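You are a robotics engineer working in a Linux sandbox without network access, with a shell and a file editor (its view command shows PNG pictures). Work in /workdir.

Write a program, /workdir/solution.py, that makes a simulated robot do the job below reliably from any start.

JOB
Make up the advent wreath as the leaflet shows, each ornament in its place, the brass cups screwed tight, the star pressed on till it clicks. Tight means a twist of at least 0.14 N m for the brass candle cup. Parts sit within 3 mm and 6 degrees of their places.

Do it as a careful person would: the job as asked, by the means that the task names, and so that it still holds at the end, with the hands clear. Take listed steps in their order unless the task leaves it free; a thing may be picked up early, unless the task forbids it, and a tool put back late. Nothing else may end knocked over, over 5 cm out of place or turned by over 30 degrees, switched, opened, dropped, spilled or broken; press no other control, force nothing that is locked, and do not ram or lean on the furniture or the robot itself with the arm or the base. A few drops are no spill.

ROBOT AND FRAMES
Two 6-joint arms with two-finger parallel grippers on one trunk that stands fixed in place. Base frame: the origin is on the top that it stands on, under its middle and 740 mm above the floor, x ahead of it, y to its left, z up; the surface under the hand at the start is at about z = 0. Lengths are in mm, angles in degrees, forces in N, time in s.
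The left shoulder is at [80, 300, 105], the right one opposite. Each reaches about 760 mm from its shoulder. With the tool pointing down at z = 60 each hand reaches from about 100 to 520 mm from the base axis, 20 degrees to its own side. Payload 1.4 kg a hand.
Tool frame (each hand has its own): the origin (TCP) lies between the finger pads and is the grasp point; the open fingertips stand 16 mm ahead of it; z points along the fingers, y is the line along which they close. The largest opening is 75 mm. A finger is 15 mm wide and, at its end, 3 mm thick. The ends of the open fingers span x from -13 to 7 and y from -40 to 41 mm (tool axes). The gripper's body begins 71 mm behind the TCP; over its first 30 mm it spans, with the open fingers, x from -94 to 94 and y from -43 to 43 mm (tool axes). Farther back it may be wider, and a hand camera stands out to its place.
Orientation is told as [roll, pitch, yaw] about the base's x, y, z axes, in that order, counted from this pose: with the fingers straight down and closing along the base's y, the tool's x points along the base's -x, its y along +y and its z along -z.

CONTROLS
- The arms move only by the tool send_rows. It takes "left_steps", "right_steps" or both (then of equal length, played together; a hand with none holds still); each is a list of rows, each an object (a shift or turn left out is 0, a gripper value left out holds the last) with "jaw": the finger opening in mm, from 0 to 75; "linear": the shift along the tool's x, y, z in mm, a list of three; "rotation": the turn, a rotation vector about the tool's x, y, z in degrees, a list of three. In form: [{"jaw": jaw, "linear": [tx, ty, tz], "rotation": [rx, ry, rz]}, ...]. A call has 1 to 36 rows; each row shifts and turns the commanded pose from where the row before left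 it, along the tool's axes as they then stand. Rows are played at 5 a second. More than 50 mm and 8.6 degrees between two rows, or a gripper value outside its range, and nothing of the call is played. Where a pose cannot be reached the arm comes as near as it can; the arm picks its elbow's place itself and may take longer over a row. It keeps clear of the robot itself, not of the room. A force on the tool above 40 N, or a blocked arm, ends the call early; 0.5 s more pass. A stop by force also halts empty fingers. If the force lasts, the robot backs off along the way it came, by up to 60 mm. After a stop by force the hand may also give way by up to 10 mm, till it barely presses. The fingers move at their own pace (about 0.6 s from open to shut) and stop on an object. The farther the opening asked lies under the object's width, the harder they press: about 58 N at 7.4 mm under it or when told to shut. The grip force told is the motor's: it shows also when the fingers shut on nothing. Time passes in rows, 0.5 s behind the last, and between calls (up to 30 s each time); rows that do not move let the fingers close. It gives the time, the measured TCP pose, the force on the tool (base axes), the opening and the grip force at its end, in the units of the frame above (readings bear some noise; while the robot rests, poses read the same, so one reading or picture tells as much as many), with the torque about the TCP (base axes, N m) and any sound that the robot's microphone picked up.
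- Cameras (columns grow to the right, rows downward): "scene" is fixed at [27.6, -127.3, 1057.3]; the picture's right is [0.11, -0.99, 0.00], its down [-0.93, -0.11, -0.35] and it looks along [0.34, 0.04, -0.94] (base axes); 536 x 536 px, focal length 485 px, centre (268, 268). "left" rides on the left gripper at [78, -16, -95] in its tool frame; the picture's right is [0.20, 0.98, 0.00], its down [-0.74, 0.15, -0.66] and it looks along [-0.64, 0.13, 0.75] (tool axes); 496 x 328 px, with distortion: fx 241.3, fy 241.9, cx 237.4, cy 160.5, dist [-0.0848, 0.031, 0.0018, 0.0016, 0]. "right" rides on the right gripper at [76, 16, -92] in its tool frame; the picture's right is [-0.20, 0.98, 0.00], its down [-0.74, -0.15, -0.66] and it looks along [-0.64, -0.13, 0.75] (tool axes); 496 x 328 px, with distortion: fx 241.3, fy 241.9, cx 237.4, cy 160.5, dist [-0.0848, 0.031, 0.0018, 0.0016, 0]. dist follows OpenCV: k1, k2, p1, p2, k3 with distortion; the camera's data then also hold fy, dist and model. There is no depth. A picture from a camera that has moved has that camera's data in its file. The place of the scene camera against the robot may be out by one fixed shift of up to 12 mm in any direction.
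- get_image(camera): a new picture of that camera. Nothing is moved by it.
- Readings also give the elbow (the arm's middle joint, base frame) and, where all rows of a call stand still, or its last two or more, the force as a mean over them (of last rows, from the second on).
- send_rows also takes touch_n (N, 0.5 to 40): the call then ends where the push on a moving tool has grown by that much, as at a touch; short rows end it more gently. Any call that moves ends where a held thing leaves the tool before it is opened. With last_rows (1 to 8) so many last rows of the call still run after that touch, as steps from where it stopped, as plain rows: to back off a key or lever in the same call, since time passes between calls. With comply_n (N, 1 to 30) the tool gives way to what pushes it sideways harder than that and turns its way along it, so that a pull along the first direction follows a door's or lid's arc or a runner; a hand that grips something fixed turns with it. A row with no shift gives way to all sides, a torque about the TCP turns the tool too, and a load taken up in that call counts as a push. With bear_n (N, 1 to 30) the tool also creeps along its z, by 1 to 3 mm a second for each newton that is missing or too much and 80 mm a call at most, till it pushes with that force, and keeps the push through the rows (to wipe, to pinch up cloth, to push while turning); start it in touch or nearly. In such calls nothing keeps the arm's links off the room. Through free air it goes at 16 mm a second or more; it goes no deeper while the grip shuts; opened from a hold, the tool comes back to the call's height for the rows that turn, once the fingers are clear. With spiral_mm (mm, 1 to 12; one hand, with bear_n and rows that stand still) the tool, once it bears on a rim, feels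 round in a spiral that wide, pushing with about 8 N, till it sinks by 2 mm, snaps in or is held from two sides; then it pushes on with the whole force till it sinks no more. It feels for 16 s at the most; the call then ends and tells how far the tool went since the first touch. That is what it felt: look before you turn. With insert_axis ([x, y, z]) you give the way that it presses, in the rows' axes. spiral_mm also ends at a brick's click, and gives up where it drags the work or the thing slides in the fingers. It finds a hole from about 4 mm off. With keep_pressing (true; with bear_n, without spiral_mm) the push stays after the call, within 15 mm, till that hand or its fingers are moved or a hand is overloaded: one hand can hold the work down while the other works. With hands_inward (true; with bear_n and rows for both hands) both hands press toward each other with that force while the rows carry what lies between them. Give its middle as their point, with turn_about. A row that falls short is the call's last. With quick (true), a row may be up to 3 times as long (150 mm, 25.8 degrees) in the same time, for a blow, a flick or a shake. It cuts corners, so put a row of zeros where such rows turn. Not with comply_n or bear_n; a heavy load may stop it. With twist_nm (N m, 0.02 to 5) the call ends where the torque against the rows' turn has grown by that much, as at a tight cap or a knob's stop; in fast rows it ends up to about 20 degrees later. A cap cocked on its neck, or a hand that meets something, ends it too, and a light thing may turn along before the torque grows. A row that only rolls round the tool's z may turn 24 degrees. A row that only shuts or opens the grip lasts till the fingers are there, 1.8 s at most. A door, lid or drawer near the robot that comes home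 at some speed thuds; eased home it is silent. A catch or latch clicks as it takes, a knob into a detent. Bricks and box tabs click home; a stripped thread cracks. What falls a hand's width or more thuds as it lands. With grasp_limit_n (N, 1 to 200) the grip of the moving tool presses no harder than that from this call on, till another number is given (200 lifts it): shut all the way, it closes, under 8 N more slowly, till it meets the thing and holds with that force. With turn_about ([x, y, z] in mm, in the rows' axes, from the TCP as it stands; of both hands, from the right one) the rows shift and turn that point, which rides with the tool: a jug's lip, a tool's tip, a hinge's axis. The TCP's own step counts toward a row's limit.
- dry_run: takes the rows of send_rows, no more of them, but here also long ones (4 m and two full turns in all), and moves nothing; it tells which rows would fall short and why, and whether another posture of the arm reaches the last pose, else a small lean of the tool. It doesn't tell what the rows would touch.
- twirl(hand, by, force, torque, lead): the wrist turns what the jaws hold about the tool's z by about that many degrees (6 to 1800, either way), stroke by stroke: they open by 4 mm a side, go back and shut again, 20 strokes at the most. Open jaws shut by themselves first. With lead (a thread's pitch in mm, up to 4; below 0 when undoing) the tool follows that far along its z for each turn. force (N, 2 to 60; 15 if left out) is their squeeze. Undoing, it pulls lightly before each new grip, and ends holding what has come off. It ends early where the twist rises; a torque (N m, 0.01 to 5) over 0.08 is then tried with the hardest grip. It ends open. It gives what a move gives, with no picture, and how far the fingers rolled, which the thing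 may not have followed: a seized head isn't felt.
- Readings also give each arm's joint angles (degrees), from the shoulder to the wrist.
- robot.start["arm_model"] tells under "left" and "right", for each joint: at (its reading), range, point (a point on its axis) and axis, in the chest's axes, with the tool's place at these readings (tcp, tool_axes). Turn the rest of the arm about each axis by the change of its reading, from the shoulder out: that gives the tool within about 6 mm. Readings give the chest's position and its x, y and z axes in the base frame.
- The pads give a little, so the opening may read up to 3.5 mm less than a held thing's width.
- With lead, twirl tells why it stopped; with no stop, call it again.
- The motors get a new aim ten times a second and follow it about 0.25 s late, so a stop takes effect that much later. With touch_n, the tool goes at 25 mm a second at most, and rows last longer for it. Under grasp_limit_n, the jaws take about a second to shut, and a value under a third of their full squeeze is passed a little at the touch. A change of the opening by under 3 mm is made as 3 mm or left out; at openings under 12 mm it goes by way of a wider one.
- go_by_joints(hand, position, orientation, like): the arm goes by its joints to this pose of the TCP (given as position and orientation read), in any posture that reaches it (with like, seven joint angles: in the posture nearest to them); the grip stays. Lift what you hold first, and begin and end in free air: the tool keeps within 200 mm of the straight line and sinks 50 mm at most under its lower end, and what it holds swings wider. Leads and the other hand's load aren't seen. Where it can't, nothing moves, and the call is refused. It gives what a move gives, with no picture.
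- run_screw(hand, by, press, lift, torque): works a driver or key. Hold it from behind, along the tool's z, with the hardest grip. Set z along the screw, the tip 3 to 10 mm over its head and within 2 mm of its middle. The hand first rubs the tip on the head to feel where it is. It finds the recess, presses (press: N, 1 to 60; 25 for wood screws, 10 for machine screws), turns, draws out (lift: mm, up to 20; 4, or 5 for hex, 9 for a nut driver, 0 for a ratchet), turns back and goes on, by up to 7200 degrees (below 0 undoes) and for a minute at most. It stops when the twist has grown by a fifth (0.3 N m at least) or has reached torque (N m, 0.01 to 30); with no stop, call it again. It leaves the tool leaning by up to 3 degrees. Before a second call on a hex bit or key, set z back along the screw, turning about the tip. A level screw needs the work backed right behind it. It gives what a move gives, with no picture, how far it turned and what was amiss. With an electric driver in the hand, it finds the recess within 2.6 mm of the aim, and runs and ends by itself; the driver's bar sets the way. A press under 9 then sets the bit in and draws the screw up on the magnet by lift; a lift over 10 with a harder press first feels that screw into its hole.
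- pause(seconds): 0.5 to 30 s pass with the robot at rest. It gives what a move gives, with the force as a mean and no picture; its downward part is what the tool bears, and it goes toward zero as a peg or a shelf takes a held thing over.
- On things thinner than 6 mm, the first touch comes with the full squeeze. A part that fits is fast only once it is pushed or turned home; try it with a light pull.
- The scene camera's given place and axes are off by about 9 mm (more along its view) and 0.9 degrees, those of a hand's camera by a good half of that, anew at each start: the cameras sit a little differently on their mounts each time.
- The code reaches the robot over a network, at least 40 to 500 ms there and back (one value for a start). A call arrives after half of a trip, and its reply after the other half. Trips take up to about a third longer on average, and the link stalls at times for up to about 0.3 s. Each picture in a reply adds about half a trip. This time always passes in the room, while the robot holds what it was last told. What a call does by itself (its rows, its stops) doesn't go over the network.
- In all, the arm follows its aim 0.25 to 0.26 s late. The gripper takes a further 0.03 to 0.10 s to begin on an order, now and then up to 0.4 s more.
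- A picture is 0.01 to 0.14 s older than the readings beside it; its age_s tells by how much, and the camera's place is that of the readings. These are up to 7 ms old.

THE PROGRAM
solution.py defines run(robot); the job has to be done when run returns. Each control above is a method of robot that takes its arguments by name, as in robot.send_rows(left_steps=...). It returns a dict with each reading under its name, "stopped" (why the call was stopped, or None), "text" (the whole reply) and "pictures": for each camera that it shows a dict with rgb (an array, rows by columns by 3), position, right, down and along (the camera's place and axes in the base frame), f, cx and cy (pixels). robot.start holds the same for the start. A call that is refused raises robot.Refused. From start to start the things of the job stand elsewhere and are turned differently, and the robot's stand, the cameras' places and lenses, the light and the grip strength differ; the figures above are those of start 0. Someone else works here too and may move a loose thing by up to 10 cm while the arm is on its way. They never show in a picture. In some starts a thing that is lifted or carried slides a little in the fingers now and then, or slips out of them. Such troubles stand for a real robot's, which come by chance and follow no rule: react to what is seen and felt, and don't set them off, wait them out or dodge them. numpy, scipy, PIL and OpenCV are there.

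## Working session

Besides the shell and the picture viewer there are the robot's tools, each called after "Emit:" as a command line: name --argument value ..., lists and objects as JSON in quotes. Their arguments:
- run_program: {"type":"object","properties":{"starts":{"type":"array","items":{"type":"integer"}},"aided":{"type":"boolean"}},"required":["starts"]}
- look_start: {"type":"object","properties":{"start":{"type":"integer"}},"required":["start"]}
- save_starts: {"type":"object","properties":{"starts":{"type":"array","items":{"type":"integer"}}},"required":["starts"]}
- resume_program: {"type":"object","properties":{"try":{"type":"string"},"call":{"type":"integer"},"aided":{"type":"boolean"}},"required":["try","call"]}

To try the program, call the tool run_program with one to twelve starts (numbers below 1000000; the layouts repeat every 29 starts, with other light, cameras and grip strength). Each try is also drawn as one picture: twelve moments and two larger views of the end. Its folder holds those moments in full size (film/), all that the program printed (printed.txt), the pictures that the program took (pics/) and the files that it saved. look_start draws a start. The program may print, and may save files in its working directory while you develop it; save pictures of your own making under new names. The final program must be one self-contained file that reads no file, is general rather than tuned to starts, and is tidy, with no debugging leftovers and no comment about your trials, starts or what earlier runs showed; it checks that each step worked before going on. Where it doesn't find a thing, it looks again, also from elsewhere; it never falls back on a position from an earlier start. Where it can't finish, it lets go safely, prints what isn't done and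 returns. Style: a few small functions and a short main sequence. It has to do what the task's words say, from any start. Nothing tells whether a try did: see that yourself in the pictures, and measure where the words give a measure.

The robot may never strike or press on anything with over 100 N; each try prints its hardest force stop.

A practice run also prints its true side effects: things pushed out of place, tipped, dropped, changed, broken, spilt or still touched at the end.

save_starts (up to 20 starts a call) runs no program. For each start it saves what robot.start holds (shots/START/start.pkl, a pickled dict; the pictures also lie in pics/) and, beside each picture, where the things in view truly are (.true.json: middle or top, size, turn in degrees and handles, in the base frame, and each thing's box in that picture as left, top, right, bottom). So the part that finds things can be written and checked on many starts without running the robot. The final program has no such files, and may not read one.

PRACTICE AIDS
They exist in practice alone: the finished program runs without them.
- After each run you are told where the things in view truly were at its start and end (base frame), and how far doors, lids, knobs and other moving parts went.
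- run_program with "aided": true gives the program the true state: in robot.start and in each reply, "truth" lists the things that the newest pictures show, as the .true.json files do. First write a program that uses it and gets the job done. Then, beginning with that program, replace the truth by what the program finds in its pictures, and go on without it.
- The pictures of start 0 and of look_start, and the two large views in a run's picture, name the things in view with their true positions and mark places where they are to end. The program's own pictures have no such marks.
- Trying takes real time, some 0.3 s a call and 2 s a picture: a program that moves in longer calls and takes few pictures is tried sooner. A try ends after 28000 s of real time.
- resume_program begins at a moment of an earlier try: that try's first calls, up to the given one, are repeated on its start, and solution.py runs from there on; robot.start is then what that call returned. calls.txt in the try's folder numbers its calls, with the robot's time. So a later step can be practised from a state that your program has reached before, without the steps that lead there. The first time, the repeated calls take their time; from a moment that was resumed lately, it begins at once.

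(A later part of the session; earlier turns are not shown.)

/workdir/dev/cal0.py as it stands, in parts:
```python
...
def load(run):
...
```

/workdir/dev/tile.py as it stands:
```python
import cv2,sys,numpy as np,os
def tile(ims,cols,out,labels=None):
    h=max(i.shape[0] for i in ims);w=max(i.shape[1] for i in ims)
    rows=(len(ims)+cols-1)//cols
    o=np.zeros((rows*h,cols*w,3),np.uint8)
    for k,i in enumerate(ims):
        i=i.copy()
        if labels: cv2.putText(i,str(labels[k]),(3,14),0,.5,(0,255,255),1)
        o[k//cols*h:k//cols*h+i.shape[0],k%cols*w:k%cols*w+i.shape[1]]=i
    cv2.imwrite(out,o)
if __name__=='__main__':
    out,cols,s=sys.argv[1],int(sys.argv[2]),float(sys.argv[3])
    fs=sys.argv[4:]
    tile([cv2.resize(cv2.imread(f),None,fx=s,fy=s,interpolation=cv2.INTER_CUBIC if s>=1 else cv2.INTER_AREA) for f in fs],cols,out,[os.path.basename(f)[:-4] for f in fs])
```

```bash
mkdir -p /workdir/src; cd /workdir/src; cat > a_geometry.py <<'E'
"""Makes up the advent wreath of the leaflet: cups, fir and star, picks, candles.

Lengths are in mm and angles in degrees. A pose is a pair (position, rotation matrix).
"""
import itertools

import cv2
import numpy as np
from scipy import ndimage
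from scipy.optimize import least_squares
from scipy.spatial.transform import Rotation

UP = np.array([0., 0., 1.])


class Trouble(Exception):
    """A step did not work out; the caller may look again and retry."""


# ---------------------------------------------------------------- geometry

def unit(v):
    v = np.asarray(v, float)
    return v / np.maximum(np.linalg.norm(v, axis=-1, keepdims=True), 1e-9)


def norm(v):
    return np.linalg.norm(v, axis=-1)


def spin(axis, degrees):
    """Rotation about the x, y or z axis (0, 1, 2); an array of angles gives a stack."""
    a = np.radians(degrees)
    i, j = (axis + 1) % 3, (axis + 2) % 3
    R = np.zeros(np.shape(a) + (3, 3))
    R[..., axis, axis] = 1
    R[..., i, i] = R[..., j, j] = np.cos(a)
    R[..., j, i] = np.sin(a)
    R[..., i, j] = -np.sin(a)
    return R


def turn(vector):
    return cv2.Rodrigues(np.radians(np.asarray(vector, float)))[0]


def turn_of(R):
    return Rotation.from_matrix(R).as_rotvec(degrees=True)


def angle(a, b):
    return np.degrees(np.arccos(np.clip(unit(a) @ unit(b), -1, 1)))


def bearing(v):
    return np.degrees(np.arctan2(v[1], v[0]))


def wrap(degrees, period=360):
    return (degrees + period / 2) % period - period / 2


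def swing(a, b):
    """The smallest rotation that takes direction a to direction b."""
    return turn(unit(np.cross(a, b) + [1e-12, 0, 0]) * angle(a, b))


def compose(a, b):
    return a[0] + a[1] @ b[0], a[1] @ b[1]


def inverse(a):
    return -a[1].T @ a[0], a[1].T


def shifted(pose, by):
    return pose[0] + by, pose[1]


def blend(a, b, share):
    return a[0] + (b[0] - a[0]) * share, a[1] @ turn(turn_of(a[1].T @ b[1]) * share)


def tool_axes(yaw, lean=0., side=0.):
    """Fingers down, leaning forward (away from the hand's camera) by lean."""
    return spin(2, yaw) @ spin(1, -lean) @ spin(0, side) @ np.diag([-1., 1., -1.])


# ---------------------------------------------------------------- kinematics

JOINT_LOW = np.array([-120., -80., 25., -88., -88., -118.])
JOINT_HIGH = np.array([120., 110., 170., 88., 88., 118.])
WRIST_TO_TCP = np.array([44., 0., 166.3])


def links(root, q):
    """Elbow, wrist hinge, wrist centre and tool pose for joint angles q (or a stack of them)."""
    q = np.asarray(q, float)
    R = spin(2, q[..., 0])
    shoulder = root + R @ [20., 0., 0.]
    R = R @ spin(1, q[..., 1])
    elbow = shoulder + R @ [0., 0., 264.]
    R = R @ spin(1, q[..., 2])
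    hinge = elbow + R @ [-60., 0., 245.]
    R = R @ spin(1, q[..., 3])
    wrist = hinge + R @ [0., 0., 74.]
    R = R @ spin(0, q[..., 4]) @ spin(2, q[..., 5])
    return elbow, hinge, wrist, (wrist + R @ WRIST_TO_TCP, R)


def forward(root, q):
    return links(root, q)[3]


def backward(root, pose):
    """Joint angles for a tool pose; beyond reach the elbow comes out straighter than it can be."""
    w = pose[0] - pose[1] @ WRIST_TO_TCP - root
    yaw = bearing(w)
    M = spin(2, -yaw) @ pose[1]
    side = -np.degrees(np.arcsin(np.clip(M[1, 2], -1, 1)))
    pitch = (np.degrees(np.arctan2(M[0, 2], M[2, 2])) + 30) % 360 - 30
    roll = bearing((spin(0, -side) @ spin(1, -pitch) @ M)[:, 0])
    out = np.hypot(w[0], w[1]) - 20 - 74 * np.sin(np.radians(pitch))
    high = w[2] - 74 * np.cos(np.radians(pitch))
    upper, fore = 264., np.hypot(60, 245)
    bend = np.arccos(np.clip((out ** 2 + high ** 2 - upper ** 2 - fore ** 2) / (2 * upper * fore), -1, 1))
    shoulder = np.degrees(np.arctan2(out, high) - np.arctan2(fore * np.sin(bend), upper + fore * np.cos(bend)))
    elbow = np.degrees(bend + np.arctan2(60, 245))
    return np.array([yaw, shoulder, elbow, pitch - shoulder - elbow, side, roll])


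def joint_room(q):
    return np.minimum(q - JOINT_LOW, JOINT_HIGH - q).min(axis=-1)


# ---------------------------------------------------------------- pictures

class View:
    """A hand camera's picture with the camera's pose."""

    def __init__(self, picture, pose):
        self.rgb = np.asarray(picture["rgb"])
        self.pose = pose
        self.focal = np.array([picture["f"], picture.get("fy", picture["f"])])
        self.middle = np.array([picture["cx"], picture["cy"]]) - 0.5
        self.dist = np.array(picture.get("dist", np.zeros(5)), float)

    def project(self, points, pose=None):
        eye, R = pose or self.pose
        local = (points - eye) @ R
        depth = np.maximum(local[..., 2], 1e-3)
        x, y = np.clip(local[..., 0] / depth, -2, 2), np.clip(local[..., 1] / depth, -2, 2)
        k1, k2, p1, p2, _ = self.dist
        r2 = x * x + y * y
        k = 1 + r2 * (k1 + r2 * k2)
        bent = [x * k + 2 * p1 * x * y + p2 * (r2 + 2 * x * x), y * k + p1 * (r2 + 2 * y * y) + 2 * p2 * x * y]
        return np.stack(bent, -1) * self.focal + self.middle

    def rays(self, pixels):
        flat = (np.asarray(pixels, float) - self.middle) / self.focal
        flat = cv2.undistortPoints(flat.reshape(-1, 1, 2), np.eye(3), self.dist).reshape(-1, 2)
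        return unit(np.c_[flat, np.ones(len(flat))]) @ self.pose[1].T

    def on_level(self, pixels, z):
        rays = self.rays(pixels)
        return self.pose[0] + rays * ((z - self.pose[0][2]) / np.minimum(rays[:, 2], -1e-3))[:, None]

    def shows(self, pixels, margin=0):
        size = np.array(self.rgb.shape[1::-1])
        return np.all((pixels >= margin) & (pixels <= size - 1 - margin), axis=-1)
E
cat > b_arm.py <<'E'
from a_geometry import *
# ---------------------------------------------------------------- the arms

DEAD_BAND = np.array([0.15, 0.35, 0.30, 0.20, 0.22, 0.30])   # command minus reading in a moving joint
BACKLASH = np.array([0.14, 0., 0., 0., 0.06, 0.06])          # reading minus true angle in a moving joint
HOME = np.array([0., -12., 88., 76., 0., 0.])


def nominal_mount(sign):
    along = unit([-0.643, 0.133 * sign, 0.754])
    right = unit(np.cross([0, 0, 1], along)) * -1
    return np.array([78., -16. * sign, -94.7]), np.c_[right, np.cross(along, right), along]


class Arm:
    """One arm, moved in true poses: its readings are corrected by the calibrated joint offsets."""

    def __init__(self, robot, side):
        self.robot, self.side = robot, side
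        self.sign = 1 if side == "left" else -1
        self.root = np.array([60., 300. * self.sign, 105.])
        self.offsets = np.zeros(6)
        self.slack = np.zeros(6)
        self.lag = np.zeros(6)
        self.mount = nominal_mount(self.sign)
        self.held = None
        self.read_q = None
        self.take(robot.start)

    def take(self, reply):
        roll, pitch, yaw = reply[self.side + "_orientation"]
        pose = np.array(reply[self.side + "_position"], float), tool_axes(yaw, -pitch, roll)
        q = backward(self.root, pose)
        if self.read_q is not None:
            self.lag = np.clip(self.lag + q - self.read_q, -BACKLASH, BACKLASH)
        self.read_q = q
        self.width = reply[self.side + "_grip_width"]
        self.reply = reply

    @property
    def q(self):
        return self.read_q - self.lag + self.offsets

    @property
    def pose(self):
        return forward(self.root, self.q)

    def joints(self, pose):
        return backward(self.root, pose)

    def room(self, q):
        """Degrees left to the nearest joint limit."""
        return np.minimum(joint_room(q - self.offsets), joint_room(q) + 2)

    def send(self, rows, **options):
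        try:
            self.take(self.robot.send_rows(**{self.side + "_steps": rows}, **options))
        except self.robot.Refused as refusal:
            raise Trouble(f"the {self.side} arm refused: {refusal}")
        return self.reply

    def rows(self, commands):
        """Rows that take the command through these joint readings."""
        places, turns = forward(self.root, np.vstack([self.read_q + self.slack, commands]))
        return [{"linear": (turns[i].T @ (places[i + 1] - places[i])).tolist(),
                 "rotation": turn_of(turns[i].T @ turns[i + 1]).tolist()} for i in range(len(commands))]

    def follow(self, path, jaw=None, still=0, **options):
        """Runs through true joint angles, leading each joint by its friction's dead band."""
        path = np.vstack([self.q, path])
        slack, lag, commands = self.slack, self.lag, []
        for before, q in zip(path, path[1:]):
            slack = np.clip(slack + 4 * (q - before), -DEAD_BAND, DEAD_BAND)
            lag = np.clip(lag + 2 * (q - before), -BACKLASH, BACKLASH)
            commands.append(q - self.offsets + lag + slack)
        commands += commands[-1:] * still
        for first in range(0, len(commands), 36):
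            part = commands[first:first + 36]
            rows = self.rows(part)
            if jaw is not None:
                rows[0]["jaw"] = float(jaw)
            reply = self.send(rows, **options)
            cut_short = reply["stopped"] or "out of reach" in reply["text"]
            self.slack = np.clip(part[-1] - self.read_q, -DEAD_BAND, DEAD_BAND) * (not cut_short)
            if cut_short:
                return False
        return True

    def line(self, goal, step=20., start=None):
        """Joint angles along the straight way to a pose."""
        start = start or self.pose
        count = int(np.ceil(max(norm(goal[0] - start[0]) / step, norm(turn_of(start[1].T @ goal[1])) / 6, 1)))
        return np.array([self.joints(blend(start, goal, i / count)) for i in range(1, count + 1)])

    def sweep(self, start, goal):
        """Joint angles along the even way between two postures, in steps that fit a row."""
        for count in itertools.count(1):
            path = np.linspace(start, goal, count + 1)
            places, turns = forward(self.root, path)
            cosine = (np.einsum("nij,nij->n", turns[1:], turns[:-1]) - 1) / 2
            if norm(np.diff(places, axis=0)).max() < 32 and cosine.min() > np.cos(np.radians(6.5)):
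                return path[1:]

    def settle(self, goal, within=0.5, tries=4):
        for _ in range(tries):
            here = self.pose
            if norm(goal[0] - here[0]) < within and norm(turn_of(here[1].T @ goal[1])) < 0.5:
                break
            self.follow(self.line(goal))

    def move(self, goal, step=20., within=None, **options):
        """Moves straight; with within, corrects until the tool is that near."""
        path = self.line(goal, step)
        if self.room(path[-1]) < 0.5:
            raise Trouble(f"the {self.side} arm cannot reach there")
        arrived = self.follow(path, **options)
        if arrived and within:
            self.settle(goal, within)
        return arrived

    def set_jaw(self, width, force=None):
        options = {"grasp_limit_n": force} if force else {}
        self.send([{"jaw": float(width)}, {}], **options)

    def look(self):
        picture = self.robot.get_image(camera=self.side)["pictures"][self.side]
        view = View(picture, compose(self.pose, self.mount))
        view.arm, view.joints, view.width = self, self.read_q - self.lag, self.width
        return view
E
cat > c_wreath.py <<'E'
from b_arm import *
# ---------------------------------------------------------------- the wreath as a landmark

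WREATH_TOP, WREATH_RADIUS, PITCH_RADIUS, STUD_HEIGHT = 35., 116., 74., 6.
IS_STUD = np.array([0, 1, 0, 1, 0, 1, 0, 1, 0])
SEATS = np.vstack([spin(2, 45. * np.arange(8)) @ [PITCH_RADIUS, 0, 0], [0, 0, 0]])   # 0 is opposite the bow
MARKS = SEATS + np.outer(IS_STUD, UP) * STUD_HEIGHT / 2
FINGERTIPS = np.array([[4.3, -39., 15.1], [4.3, 39., 15.1]])   # apexes of the open fingers in the pictures


def wreath_pose(x, y, yaw):
    return np.array([x, y, WREATH_TOP]), spin(2, yaw)


def find_marks(rgb):
    """Small dark holes and brass studs on a bright ground, as rows of column, row, is-stud."""
    blue = cv2.GaussianBlur(rgb[..., 2].astype(np.float32), (0, 0), 0.6)
    ground = cv2.morphologyEx(blue, cv2.MORPH_CLOSE, cv2.getStructuringElement(cv2.MORPH_ELLIPSE, (35, 35)))
    count, labels, stats, _ = cv2.connectedComponentsWithStats((blue < 0.6 * ground).astype(np.uint8))
    marks = []
    for i in range(1, count):
        x, y, w, h, area = stats[i]
        inside = min(x, y, rgb.shape[1] - x - w, rgb.shape[0] - y - h) >= 4
        if not (inside and 6 <= area <= 900 and area > 0.5 * w * h and max(w, h) < 4.5 * min(w, h)):
            continue
        box = np.s_[y - 4:y + h + 4, x - 4:x + w + 4]
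        spot = labels[box] == i
        near = ndimage.binary_dilation(spot, iterations=2)
        ring = ndimage.binary_dilation(spot, iterations=4) & ~near
        dim, bright = np.percentile(blue[box][ring], [5, 50])
        if dim < 0.75 * bright or bright < 70:
            continue
        weight = np.clip((0.9 * bright - blue[box]) / max(0.9 * bright - np.median(blue[box][spot]), 1), 0, 1) * near
        weight[ndimage.binary_erosion(ndimage.binary_fill_holes(spot))] = 1
        row, column = ndimage.center_of_mass(weight)
        tint = rgb[box][spot].mean(0) / rgb[box][ring].mean(0)
        marks.append((column + x - 4, row + y - 4, tint[0] > 1.6 * tint[2]))
    return np.array(marks, float).reshape(-1, 3)


def match_marks(view, yaw):
    """Finds the pattern of holes and studs anywhere in a view. Gives its rough pose, or None."""
    marks = find_marks(view.rgb)
    points = view.on_level(marks[:, :2], WREATH_TOP + 1) if len(marks) else np.zeros((0, 3))
    near = norm(points - view.pose[0]) < 600
    marks, seen = marks[near], points[near, 0] + 1j * points[near, 1]
    model = (MARKS[:, 0] + 1j * MARKS[:, 1]) * np.exp(1j * np.radians(yaw))
    best, found = 4.4, None
    for i, j in itertools.combinations(range(len(seen)), 2):
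        for a, b in itertools.product(*(np.flatnonzero(IS_STUD == marks[k, 2]) for k in (i, j))):
            factor = (model[a] - model[b]) / (seen[i] - seen[j])
            if not (0.7 < abs(factor) < 1.4 and abs(np.angle(factor, deg=True)) <= 45):
                continue
            miss = abs(((seen - seen[i]) * factor + model[a])[:, None] - model) + 100 * (marks[:, 2:] != IS_STUD)
            score = np.maximum(0, 1 - (miss.min(0) / 14) ** 2).sum()
            if score > best:
                ids = np.flatnonzero(miss.min(0) < 14)
                middle = seen[i] - model[a] / factor
                best, found = score, (middle.real, middle.imag, yaw - np.angle(factor, deg=True))
                view.marks = ids, marks[miss.argmin(0)[ids], :2]
    return found


def find_fingertips(views):
    """Pixels of the two open fingertips, from the dark shape that all views share."""
    grey = np.percentile([cv2.cvtColor(v.rgb, cv2.COLOR_RGB2GRAY) for v in views], 80, axis=0).astype(np.float32)
    view, mount = views[0], views[0].arm.mount
    pixels = view.project(FINGERTIPS, mount)
    tips = []
    for (u, v), ahead in zip(pixels.astype(int), unit(view.project(FINGERTIPS + UP, mount) - pixels)):
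        patch = cv2.resize(grey[v - 32:v + 40, u - 36:u + 36], None, fx=4, fy=4, interpolation=cv2.INTER_CUBIC)
        labels, _ = ndimage.label(patch < np.percentile(patch, [4, 70]).mean())
        finger = np.argwhere(labels == np.bincount(labels[-1], minlength=2)[1:].argmax() + 1)[:, ::-1]
        finger = (finger + 0.5) / 4 - 0.5 + [u - 36, v - 32]
        tips.append(finger[finger @ ahead > (finger @ ahead).max() - 3].mean(0))
    return np.array(tips)


def calibrate(arms, views, guess, tips=None):
    """Fits joint offsets, camera mounts and the wreath's pose to the marks seen. Gives the pose."""
    def mount(arm, x):
        place, axes = nominal_mount(arm.sign)
        return place + x[6:9], turn(x[9:12]) @ axes

    def misses(x):
        wreath = wreath_pose(*x[:3])
        marks = MARKS @ wreath[1].T + wreath[0]
        play = x[3 + 12 * len(arms):].reshape(-1, 3)
        out = [play.ravel() / 0.6]
        for k, arm in enumerate(arms):
            own = x[3 + 12 * k:15 + 12 * k]
            seat = mount(arm, own)
            out.append(own / [3, 1.5, 1.5, 4, 4, 4, 8, 8, 8, 0.4, 0.4, 0.4])
            for view, shift in zip(views, play):
                if view.arm is arm:
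                    camera = shifted(compose(forward(arm.root, view.joints + own[:6]), seat), shift)
                    out.append((view.project(marks[view.marks[0]], camera) - view.marks[1]).ravel() / 0.25)
            if tips:
                out.append((views[0].project(FINGERTIPS, seat) - tips[arm]).ravel() / 0.5)
        return np.concatenate(out)

    x = least_squares(misses, np.r_[guess, np.zeros(12 * len(arms) + 3 * len(views))], method="lm").x
    x = least_squares(misses, x, loss="soft_l1", f_scale=2, x_scale="jac", max_nfev=10).x
    for k, arm in enumerate(arms):
        arm.offsets, arm.mount = x[3 + 12 * k:9 + 12 * k], mount(arm, x[3 + 12 * k:15 + 12 * k])
    for view in views:
        view.pose = compose(forward(view.arm.root, view.joints + view.arm.offsets), view.arm.mount)
    calibrate.rms = np.sqrt(np.mean(misses(x) ** 2))  #DEV
    return x[:3]


def viewing_pose(arm, target, yaw, lean, side, distance):
    """The tool pose that shows a point in the part of the picture clear of the fingers."""
    axes = tool_axes(yaw, lean, side)
    return target - axes @ (unit([-0.42, 0.1 * arm.sign, 0.9]) * distance + arm.mount[0]), axes


def wreath_viewpoints(arm, wreath):
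    """Postures that show the wreath from all over, high enough to clear all that stands about."""
    target = np.array([wreath[0], wreath[1], WREATH_TOP])
    ahead = bearing(target - arm.root)
    for yaw, lean, side, distance in ((-85, 5, 12, 250), (-45, 25, 0, 290), (0, 5, 0, 235), (0, 30, 0, 290),
                                      (45, 20, 10, 290), (85, 5, -12, 250)):
        options = [viewing_pose(arm, target, ahead + yaw * share, lean + more, side * (1 + far), distance + 20 * far)
                   for share in (1, 0.7) for far in (0, 1, 2, 3) for more in (0, 8, 16)]
        postures = [arm.joints(pose) for pose in options if pose[0][2] > 150]
        yield from [q for q in postures if arm.room(q) > 4][:1]


def learn_arms(arms):
    """Finds the wreath and calibrates both arms on it. Gives its x, y and yaw."""
    wreath, views = np.array([320., 0., 0.]), []
    for arm in arms:
        arm.follow(arm.line((arm.pose[0] + 70 * UP, tool_axes(0, 20))), jaw=75)
        arm.follow(arm.sweep(arm.q, HOME))
    for arm in arms:
        for target in ([wreath[0], wreath[1]], [300, 110 * arm.sign], [300, -110 * arm.sign], [420, 0], [200, 0]):
            target = np.r_[target, WREATH_TOP]
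            arm.follow(arm.sweep(arm.q, arm.joints(viewing_pose(arm, target, bearing(target - arm.root), 22, 0, 340))))
            view = arm.look()
            found = match_marks(view, wreath[2])
            if found:
                break
        else:
            raise Trouble("the wreath is not to be seen")
        own = [view]
        wreath = calibrate([arm], own, found)
        for q in list(wreath_viewpoints(arm, wreath)):
            arm.follow(arm.sweep(arm.q, q), still=2)
            view = arm.look()
            if match_marks(view, wreath[2]):
                own.append(view)
        arm.follow(arm.sweep(arm.q, HOME))
        views += own
    wreath = calibrate(arms, views, wreath)
    tips = {arm: find_fingertips([view for view in views if view.arm is arm]) for arm in arms}
    return calibrate(arms, views, wreath, tips)
E
cat > /workdir/dev/hook.py <<'E'
"""development logging: wraps the robot, records calls and views"""
import sys,pickle,numpy as np,time
sys.path.insert(0,'/workdir/src')
np.set_printoptions(precision=2,suppress=True,linewidth=220)
LOGF=None
def say(*a):
    global LOGF
    if LOGF is None: LOGF=open('dev.txt','w')
    print(*a,file=LOGF,flush=True)
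class Rob:
    def __init__(s,robot): s._r=robot;s.start=robot.start;s.Refused=robot.Refused;s.n=0;s.truth={};s.note(robot.start);s.f=open('calls.pkl','wb');s.verbose=False
    def note(s,r):
        if 'truth' in r:
            s.all=r['truth']
            for t in r['truth']: s.truth[t['name']]=t
        if 'clock' in r: s.clock=r['clock']
    def __getattr__(s,name):
        def call(**k):
            r=getattr(s._r,name)(**k);s.n+=name!='dry_run';s.note(r)
            pickle.dump((s.n,name,k,{a:b for a,b in r.items() if a!='pictures'}),s.f);s.f.flush()
            if name!='get_image':
                ex={a:b for a,b in r.items() if not a.startswith(('left_','right_','chest','left joints','right joints')) and a not in('text','pictures','truth','clock') and b is not None}
                if ex or s.verbose:
                    side=k.get('hand') or ('left' if 'left_steps' in k else 'right')
                    say('   #',s.n,name,{a:b for a,b in k.items() if 'steps' not in a},r.get(side+'_position'),'f',r.get(side+'_ft_force'),'t',r.get(side+'_ft_torque'),'w',r.get(side+'_grip_width'),r.get(side+'_gripper_force'),ex)
            return r
        return call
    def find(s,word): return [t for t in s.all if word in t['name']]
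VF=None
def keep(view,rob,tag=''):
    global VF
    if VF is None: VF=open('views.pkl','wb')
    pickle.dump(dict(n=rob.n,tag=tag,side=view.arm.side,rgb=view.rgb,pose=view.pose,joints=view.joints,width=view.width,mount=view.arm.mount,tool=view.arm.pose,focal=view.focal,middle=view.middle,dist=view.dist,truth=getattr(rob,'all',None)),VF);VF.flush()
def loadall(f):
    o=[]
    with open(f,'rb') as h:
        while True:
            try:o.append(pickle.load(h))
            except Exception:return o
E
cd /workdir; cat > solution.py <<'E'
import sys;sys.path.insert(0,'/workdir/dev')
from hook import *
from c_wreath import *
def run(robot):
    rob=Rob(robot);arms=L,R=Arm(rob,'left'),Arm(rob,'right')
    t=time.time();w=learn_arms(arms);say('wreath',w,rob.truth['wreath base'],calibrate.rms,rob.n,time.time()-t)
    for a in arms: say(a.offsets,a.mount[0],turn_of(a.mount[1]@nominal_mount(a.sign)[1].T))
    pickle.dump((w,[(a.offsets,a.mount) for a in arms]),open('cal.pkl','wb'))
    T=rob.all
    for a,name in [(L,'cup'),(L,'candle'),(R,'fir'),(R,'blue'),(R,'gold'),(R,'cone'),(R,'rose'),(R,'star')]:
        ts=[t for t in T if name in t['name']]
        if not ts: continue
        t=ts[0];c=np.array(t['centre']);n=0
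        for yaw,lean,back in [(0,35,25),(50,20,10),(-50,20,10),(0,0,0),(-80,30,20),(80,30,20)]:
            ax=tool_axes(bearing(c-a.root)+yaw,lean)
            top=t['foot_top_z'][1]
            goal=(np.r_[c[:2],top+28]+unit(ax[:,0]*[1,1,0])*(-back if name in('cup','star') else 0),ax)
            hi=shifted(goal,UP*max(0,165-goal[0][2]))
            if a.room(a.joints(goal))<3 or a.room(a.joints(hi))<3: continue
            cam=compose(goal,a.mount)[0]
            if any(norm(np.array(o['centre'])[:2]-cam[:2])<70 and o['foot_top_z'][1]>cam[2]-45 or o is not t and norm(np.array(o['centre'])[:2]-goal[0][:2])<75 and o['foot_top_z'][1]>goal[0][2]-22 and o['name']!=t['name'] for o in T): continue
            a.follow(a.sweep(a.q,a.joints(hi)));a.move(goal);e=a.pose[0]-goal[0];n0=rob.n;a.settle(goal);say(name,yaw,lean,'first',e,'then',a.pose[0]-goal[0],rob.n-n0)
            keep(a.look(),rob,name);a.move(hi)
    for a in arms:a.follow(a.sweep(a.q,HOME))
E
python3 -c "
import sys;sys.path.insert(0,'src')
from c_wreath import *
print(nominal_mount(1),nominal_mount(-1),forward(np.array([60,300,105.]),HOME))"
```

```text
(array([ 78. , -16. , -94.7]), array([[ 0.20255524, -0.73849798, -0.64311127],
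       [ 0.97927084,  0.15275308,  0.13302301],
       [-0.        , -0.65672462,  0.75413048]])) (array([ 78. ,  16. , -94.7]), array([[-0.20255524, -0.73849798, -0.64311127],
       [ 0.97927084, -0.15275308, -0.13302301],
       [-0.        , -0.65672462,  0.75413048]])) (array([322.28277528, 300.        , 247.89051927]), array([[-0.88294759,  0.        ,  0.46947156],
       [ 0.        ,  1.        ,  0.        ],
       [-0.46947156,  0.        , -0.88294759]]))
```

Emit:
run_program --starts '[21,1,23]' --aided true

```text
start 21: the program ran to its end; ended at 312 s after 255 calls; force stops 0; side effects: none; picture: runs/006_start21/film.png
truly, at the start (base frame, mm): wreath base middle [295.0, 43.0, 21.0], turned -90.0 degrees; red advent candle middle [355.0, 385.0, 58.0], turned -90.0 degrees; red advent candle middle [355.0, 335.0, 58.0], turned -90.0 degrees; red advent candle middle [355.0, 285.0, 58.0], turned -90.0 degrees; red advent candle middle [355.0, 235.0, 58.0], turned -90.0 degrees; pink rose pick middle [268.0, -260.0, 33.0], turned -92.0 degrees; gold bauble pick middle [473.0, -294.0, 28.0], turned 161.0 degrees; pine cone pick middle [335.0, -402.0, 31.0], turned 93.0 degrees; blue bauble pick middle [419.0, -282.0, 28.0], turned -17.0 degrees; tall wooden fir middle [445.0, -196.0, 57.0], turned -70.0 degrees; brass candle cup middle [264.0, 418.0, 23.0], turned -171.0 degrees; brass candle cup middle [179.0, 294.0, 15.0], turned 17.0 degrees; brass candle cup middle [191.0, 412.0, 15.0], turned -9.0 degrees; brass candle cup middle [434.0, 321.0, 15.0], turned -19.0 degrees; tree star middle [441.0, -125.0, 6.0], turned -88.0 degrees; candle board middle [315.0, 310.0, 13.0], turned -90.0 degrees
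truly, at the end (base frame, mm): wreath base middle [295.0, 43.0, 21.0], turned -90.0 degrees; red advent candle middle [355.0, 385.0, 58.0], turned -90.0 degrees; red advent candle middle [355.0, 335.0, 58.0], turned -90.0 degrees; red advent candle middle [355.0, 285.0, 58.0], turned -90.0 degrees; red advent candle middle [355.0, 235.0, 58.0], turned -90.0 degrees; pink rose pick middle [268.0, -260.0, 33.0], turned -92.0 degrees; gold bauble pick middle [473.0, -294.0, 28.0], turned 161.0 degrees; pine cone pick middle [335.0, -402.0, 31.0], turned 93.0 degrees; blue bauble pick middle [419.0, -282.0, 28.0], turned -17.0 degrees; tall wooden fir middle [445.0, -196.0, 57.0], turned -70.0 degrees; brass candle cup middle [264.0, 418.0, 23.0], turned -171.0 degrees; brass candle cup middle [179.0, 294.0, 15.0], turned 17.0 degrees; brass candle cup middle [191.0, 412.0, 15.0], turned -9.0 degrees; brass candle cup middle [434.0, 321.0, 15.0], turned -19.0 degrees; tree star middle [441.0, -125.0, 6.0], turned -88.0 degrees; candle board middle [315.0, 310.0, 13.0], turned -90.0 degrees
  results = [sum_labels(input * grids[dir].astype(float), labels, index) / normalizer

start 1: the program ran to its end; ended at 342 s after 229 calls; force stops 0; side effects: none; picture: runs/006_start1/film.png
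truly, at the start (base frame, mm): wreath base middle [358.0, 44.0, 21.0], turned -90.0 degrees; red advent candle middle [405.0, 385.0, 58.0], turned -90.0 degrees; red advent candle middle [405.0, 335.0, 58.0], turned -90.0 degrees; red advent candle middle [405.0, 285.0, 58.0], turned -90.0 degrees; red advent candle middle [405.0, 235.0, 58.0], turned -90.0 degrees; pink rose pick middle [324.0, -276.0, 33.0], turned -90.0 degrees; gold bauble pick middle [339.0, -376.0, 28.0], turned 75.0 degrees; pine cone pick middle [489.0, -402.0, 31.0], turned 175.0 degrees; blue bauble pick middle [325.0, -225.0, 36.0], turned -90.0 degrees; tall wooden fir middle [492.0, -241.0, 57.0], turned 179.0 degrees; brass candle cup middle [234.0, 318.0, 15.0], turned -141.0 degrees; brass candle cup middle [306.0, 447.0, 15.0], turned 70.0 degrees; brass candle cup middle [213.0, 391.0, 15.0], turned 104.0 degrees; brass candle cup middle [504.0, 317.0, 15.0], turned -25.0 degrees; tree star middle [421.0, -352.0, 12.0], turned -172.0 degrees; trimmings board middle [365.0, -250.0, 13.0], turned -90.0 degrees
truly, at the end (base frame, mm): wreath base middle [358.0, 44.0, 21.0], turned -90.0 degrees; red advent candle middle [405.0, 385.0, 58.0], turned -90.0 degrees; red advent candle middle [405.0, 335.0, 58.0], turned -90.0 degrees; red advent candle middle [405.0, 285.0, 58.0], turned -90.0 degrees; red advent candle middle [405.0, 235.0, 58.0], turned -90.0 degrees; pink rose pick middle [324.0, -276.0, 33.0], turned -90.0 degrees; gold bauble pick middle [339.0, -376.0, 28.0], turned 75.0 degrees; pine cone pick middle [489.0, -402.0, 31.0], turned 175.0 degrees; blue bauble pick middle [325.0, -225.0, 36.0], turned -90.0 degrees; tall wooden fir middle [492.0, -241.0,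 57.0], turned 179.0 degrees; brass candle cup middle [234.0, 318.0, 15.0], turned -141.0 degrees; brass candle cup middle [306.0, 447.0, 15.0], turned 70.0 degrees; brass candle cup middle [213.0, 391.0, 15.0], turned 104.0 degrees; brass candle cup middle [504.0, 317.0, 15.0], turned -25.0 degrees; tree star middle [421.0, -352.0, 12.0], turned -172.0 degrees; trimmings board middle [365.0, -250.0, 13.0], turned -90.0 degrees

start 23: the program ran to its end; ended at 243 s after 176 calls; force stops 0; side effects: none; picture: runs/006_start23/film.png
truly, at the start (base frame, mm): wreath base middle [268.0, -102.0, 21.0], turned -84.0 degrees; red advent candle middle [355.0, 235.0, 58.0], turned -90.0 degrees; red advent candle middle [355.0, 185.0, 58.0], turned -90.0 degrees; red advent candle middle [355.0, 135.0, 58.0], turned -90.0 degrees; red advent candle middle [355.0, 85.0, 58.0], turned -90.0 degrees; pink rose pick middle [445.0, -291.0, 24.0], turned -115.0 degrees; gold bauble pick middle [275.0, -325.0, 36.0], turned -90.0 degrees; pine cone pick middle [463.0, -532.0, 31.0], turned 14.0 degrees; blue bauble pick middle [275.0, -375.0, 36.0], turned -90.0 degrees; tall wooden fir middle [355.0, -360.0, 65.0], turned -90.0 degrees; brass candle cup middle [152.0, 237.0, 15.0], turned 22.0 degrees; brass candle cup middle [196.0, 298.0, 15.0], turned 0.0 degrees; brass candle cup middle [170.0, 146.0, 15.0], turned 151.0 degrees; brass candle cup middle [275.0, 85.0, 23.0], turned -90.0 degrees; tree star middle [408.0, -398.0, 11.0], turned 66.0 degrees; trimmings board middle [315.0, -400.0, 13.0], turned -90.0 degrees
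truly, at the end (base frame, mm): wreath base middle [268.0, -102.0, 21.0], turned -84.0 degrees; red advent candle middle [355.0, 235.0, 58.0], turned -90.0 degrees; red advent candle middle [355.0, 185.0, 58.0], turned -90.0 degrees; red advent candle middle [355.0, 135.0, 58.0], turned -90.0 degrees; red advent candle middle [355.0, 85.0, 58.0], turned -90.0 degrees; pink rose pick middle [445.0, -291.0, 24.0], turned -115.0 degrees; gold bauble pick middle [275.0, -325.0, 36.0], turned -90.0 degrees; pine cone pick middle [463.0, -532.0, 31.0], turned 14.0 degrees; blue bauble pick middle [275.0, -375.0, 36.0], turned -90.0 degrees; tall wooden fir middle [355.0, -359.0, 65.0], turned -90.0 degrees; brass candle cup middle [152.0, 237.0, 15.0], turned 22.0 degrees; brass candle cup middle [196.0, 298.0, 15.0], turned 0.0 degrees; brass candle cup middle [170.0, 146.0, 15.0], turned 151.0 degrees; brass candle cup middle [275.0, 85.0, 23.0], turned -90.0 degrees; tree star middle [408.0, -398.0, 11.0], turned 66.0 degrees; trimmings board middle [315.0, -400.0, 13.0], turned -90.0 degrees
  results = [sum_labels(input * grids[dir].astype(float), labels, index) / normalizer
```

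```bash
cd /workdir; for r in 21 1 23; do head -12 runs/006_start$r/dev.txt | cut -c1-230; done; cat > dev/crops.py <<'E'
import sys;sys.path.insert(0,'/workdir/dev')
from hook import *
from a_geometry import *
from tile import tile
def mkview(d):
    v=View(dict(rgb=d['rgb'],f=d['focal'][0],fy=d['focal'][1],cx=d['middle'][0]+.5,cy=d['middle'][1]+.5,dist=d['dist']),d['pose']);v.d=d;v.width=d['width'];return v
def crop(v,P,half,size=360):
    uv=v.project(np.array(P,float));r=half*241/norm(np.array(P)-v.pose[0]);s=size/(2*r)
    M=np.array([[-s,0,size/2+s*uv[0]],[0,-s,size/2+s*uv[1]]])
    return cv2.warpAffine(v.rgb[:,:,::-1],M,(size,size),flags=cv2.INTER_CUBIC),M
if __name__=='__main__':
    ims=[];lab=[]
    for d in loadall(sys.argv[1]):
        ts=[t for t in d['truth'] if d['tag'] in t['name']]
        if not ts: continue
        t=min(ts,key=lambda t:norm(np.array(t['centre'])[:2]-d['tool'][0][:2]))
        if sum(l.startswith(d['tag']) for l in lab)>=3:continue
        ims.append(crop(mkview(d),t['centre'],max(t['size'])*.72,330)[0]);lab.append(d['tag']+str(d['n']))
    tile(ims,6,'/workdir/view/a.png',lab)
E
python3 dev/crops.py runs/006_start21/views.pkl
```

```text
wreath [304.46  40.    -0.17] {'name': 'wreath base', 'centre': [295.0, 43.0, 21.0], 'size': [232.0, 245.0, 41.0], 'yaw': -90.0, 'tilt': 0, 'foot_top_z': [0.0, 41.0]} 0.7237364344160221 34 46.11683130264282
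[-0.16  0.56 -0.35  0.78 -0.15 -1.61] [ 75.58 -12.52 -93.8 ] [0.01 0.19 0.18]
[-1.88  0.38  0.55  2.18 -1.44 -0.72] [  81.93   11.98 -102.68] [-0.41  0.09  0.02]
cup 0 35 first [-0.14  0.53  1.03] then [-0.11 -0.14 -0.27] 3
cup 50 20 first [1.34 0.85 2.84] then [-0.18 -0.75 -0.54] 4
cup -50 20 first [0.89 0.55 3.22] then [0.12 0.84 0.51] 4
cup 0 0 first [0.4  0.89 0.88] then [ 0.65 -0.08  0.28] 4
cup -80 30 first [0.95 1.36 0.17] then [0.03 0.01 0.88] 4
candle 0 35 first [-0.64  0.23  0.13] then [-0.03 -0.86 -0.77] 4
candle 50 20 first [0.27 0.18 0.77] then [0.34 0.25 0.76] 4
candle -50 20 first [ 0.79 -0.52 -0.76] then [0.24 0.17 0.36] 2
candle -80 30 first [1.58 0.65 0.6 ] then [-0.06 -0.1   0.11] 2
wreath [366.48  37.44  -0.75] {'name': 'wreath base', 'centre': [358.0, 44.0, 21.0], 'size': [232.0, 245.0, 41.0], 'yaw': -90.0, 'tilt': 0, 'foot_top_z': [0.0, 41.0]} 0.7754429959485851 34 54.46833944320679
[-0.4   0.49 -0.38  0.31  1.1  -0.87] [ 75.33 -12.45 -89.45] [-0.1   0.4   0.19]
[-0.2   0.4   0.18  2.13  2.84 -1.76] [ 79.41  17.77 -91.55] [-0.28  0.04 -0.1 ]
   # 36 send_rows {} [257.2, 326.2, 111.8] f [0.3, 2.2, 3.8] t [-0.03, 0.1, -0.04] w 75.0 0.1 {'left hand out of reach, approached as far as the arm can': "row 4 (row 4: the arm would meet the robot's body; short by 17.0 mm and 0.
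   # 37 send_rows {} [257.3, 326.3, 111.9] f [0.5, 0.6, 1.7] t [-0.03, 0.06, -0.03] w 75.0 0.1 {'left hand out of reach, approached as far as the arm can': "row 1 (row 1: the arm would meet the robot's body; short by 19.0 mm and 0
   # 38 send_rows {} [257.3, 326.3, 111.8] f [1.9, -0.3, 2.3] t [0.0, 0.07, -0.02] w 75.0 0.1 {'left hand out of reach, approached as far as the arm can': "row 1 (row 1: the arm would meet the robot's body; short by 19.0 mm and 0.
   # 39 send_rows {} [257.2, 326.3, 111.8] f [0.3, -0.1, 1.5] t [0.0, 0.08, -0.03] w 75.0 0.1 {'left hand out of reach, approached as far as the arm can': "row 1 (row 1: the arm would meet the robot's body; short by 18.0 mm and 0.
   # 40 send_rows {} [257.2, 326.3, 111.7] f [0.5, -0.3, 1.8] t [0.0, 0.08, -0.02] w 75.0 0.1 {'left hand out of reach, approached as far as the arm can': "row 1 (row 1: the arm would meet the robot's body; short by 19.0 mm and 0.
cup 0 35 first [-0.95  0.35 54.01] then [-0.94  0.38 53.91] 4
cup 50 20 first [0.37 0.34 2.83] then [-0.07 -0.33 -0.16] 3
cup -50 20 first [ 0.09 -0.37  2.49] then [ 0.62 -0.16 -0.01] 4
candle 0 35 first [3.22 0.41 3.78] then [ 0.09 -0.05  1.01] 4
wreath [ 282.98 -110.83    3.35] {'name': 'wreath base', 'centre': [268.0, -102.0, 21.0], 'size': [232.0, 245.0, 41.0], 'yaw': -84.0, 'tilt': 0, 'foot_top_z': [0.0, 41.0]} 0.7712810429629182 34 52.92612409591675
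[-1.24  0.78 -0.76 -3.46  3.2   8.43] [ 75.95 -19.65 -95.29] [-0.08  0.23 -0.21]
[-1.46  0.07  0.03  0.55  2.36 -1.02] [ 77.43  18.34 -96.78] [ 0.32  0.13 -0.16]
   # 36 send_rows {} [162.0, 239.4, 136.0] f [-0.5, 1.6, -7.2] t [-0.02, -0.09, 0.07] w 74.9 0.1 {'stopped': 'stopped in row 3 (left hand): the arm was blocked (forearm on something outside); the commanded pose is now the measured
   # 37 send_rows {} [163.7, 237.9, 128.6] f [6.6, 3.1, 2.9] t [-0.01, 0.04, 0.03] w 74.9 0.1 {'left hand out of reach, approached as far as the arm can': "row 2 (row 2: the arm would meet the robot's body; short by 18.0 mm and 1.
   # 38 send_rows {} [163.7, 237.9, 128.6] f [7.9, 1.7, 3.6] t [-0.02, 0.02, 0.03] w 74.9 0.2 {'left hand out of reach, approached as far as the arm can': "row 1 (row 1: the arm would meet the robot's body; short by 21.0 mm and 1.
   # 39 send_rows {} [163.7, 237.9, 128.5] f [7.7, 3.2, 1.4] t [0.01, 0.01, -0.04] w 74.9 0.1 {'left hand out of reach, approached as far as the arm can': "row 1 (row 1: the arm would meet the robot's body; short by 21.0 mm and 1.
   # 40 send_rows {} [163.6, 237.9, 128.5] f [6.9, 1.8, 3.5] t [0.01, 0.09, -0.01] w 74.9 0.0 {'left hand out of reach, approached as far as the arm can': "row 1 (row 1: the arm would meet the robot's body; short by 20.0 mm and 1.
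cup 0 35 first [-0.82  3.2  85.89] then [ 0.85  1.97 78.67] 4
   # 42 send_rows {} [165.3, 240.9, 155.6] f [13.2, 21.9, -3.6] t [-0.11, -0.01, -0.04] w 74.9 0.0 {'the left forearm leant on something, up to 23 N': '', 'hardest press of base, trunk or arm so far': '46 N', 'stops so far': 1}
   # 43 send_rows {} [337.1, 236.0, 158.1] f [-4.2, -0.2, -4.3] t [0.05, 0.03, 0.06] w 74.9 0.0 {'the left forearm leant on something, up to 18 N': '', 'hardest press of base, trunk or arm so far': '46 N', 'stops so far': 1}
   # 44 send_rows {} [342.4, 247.2, 132.9] f [2.3, -1.5, 3.1] t [0.08, 0.09, 0.04] w 74.9 0.0 {'hardest press of base, trunk or arm so far': '46 N', 'stops so far': 1}
```

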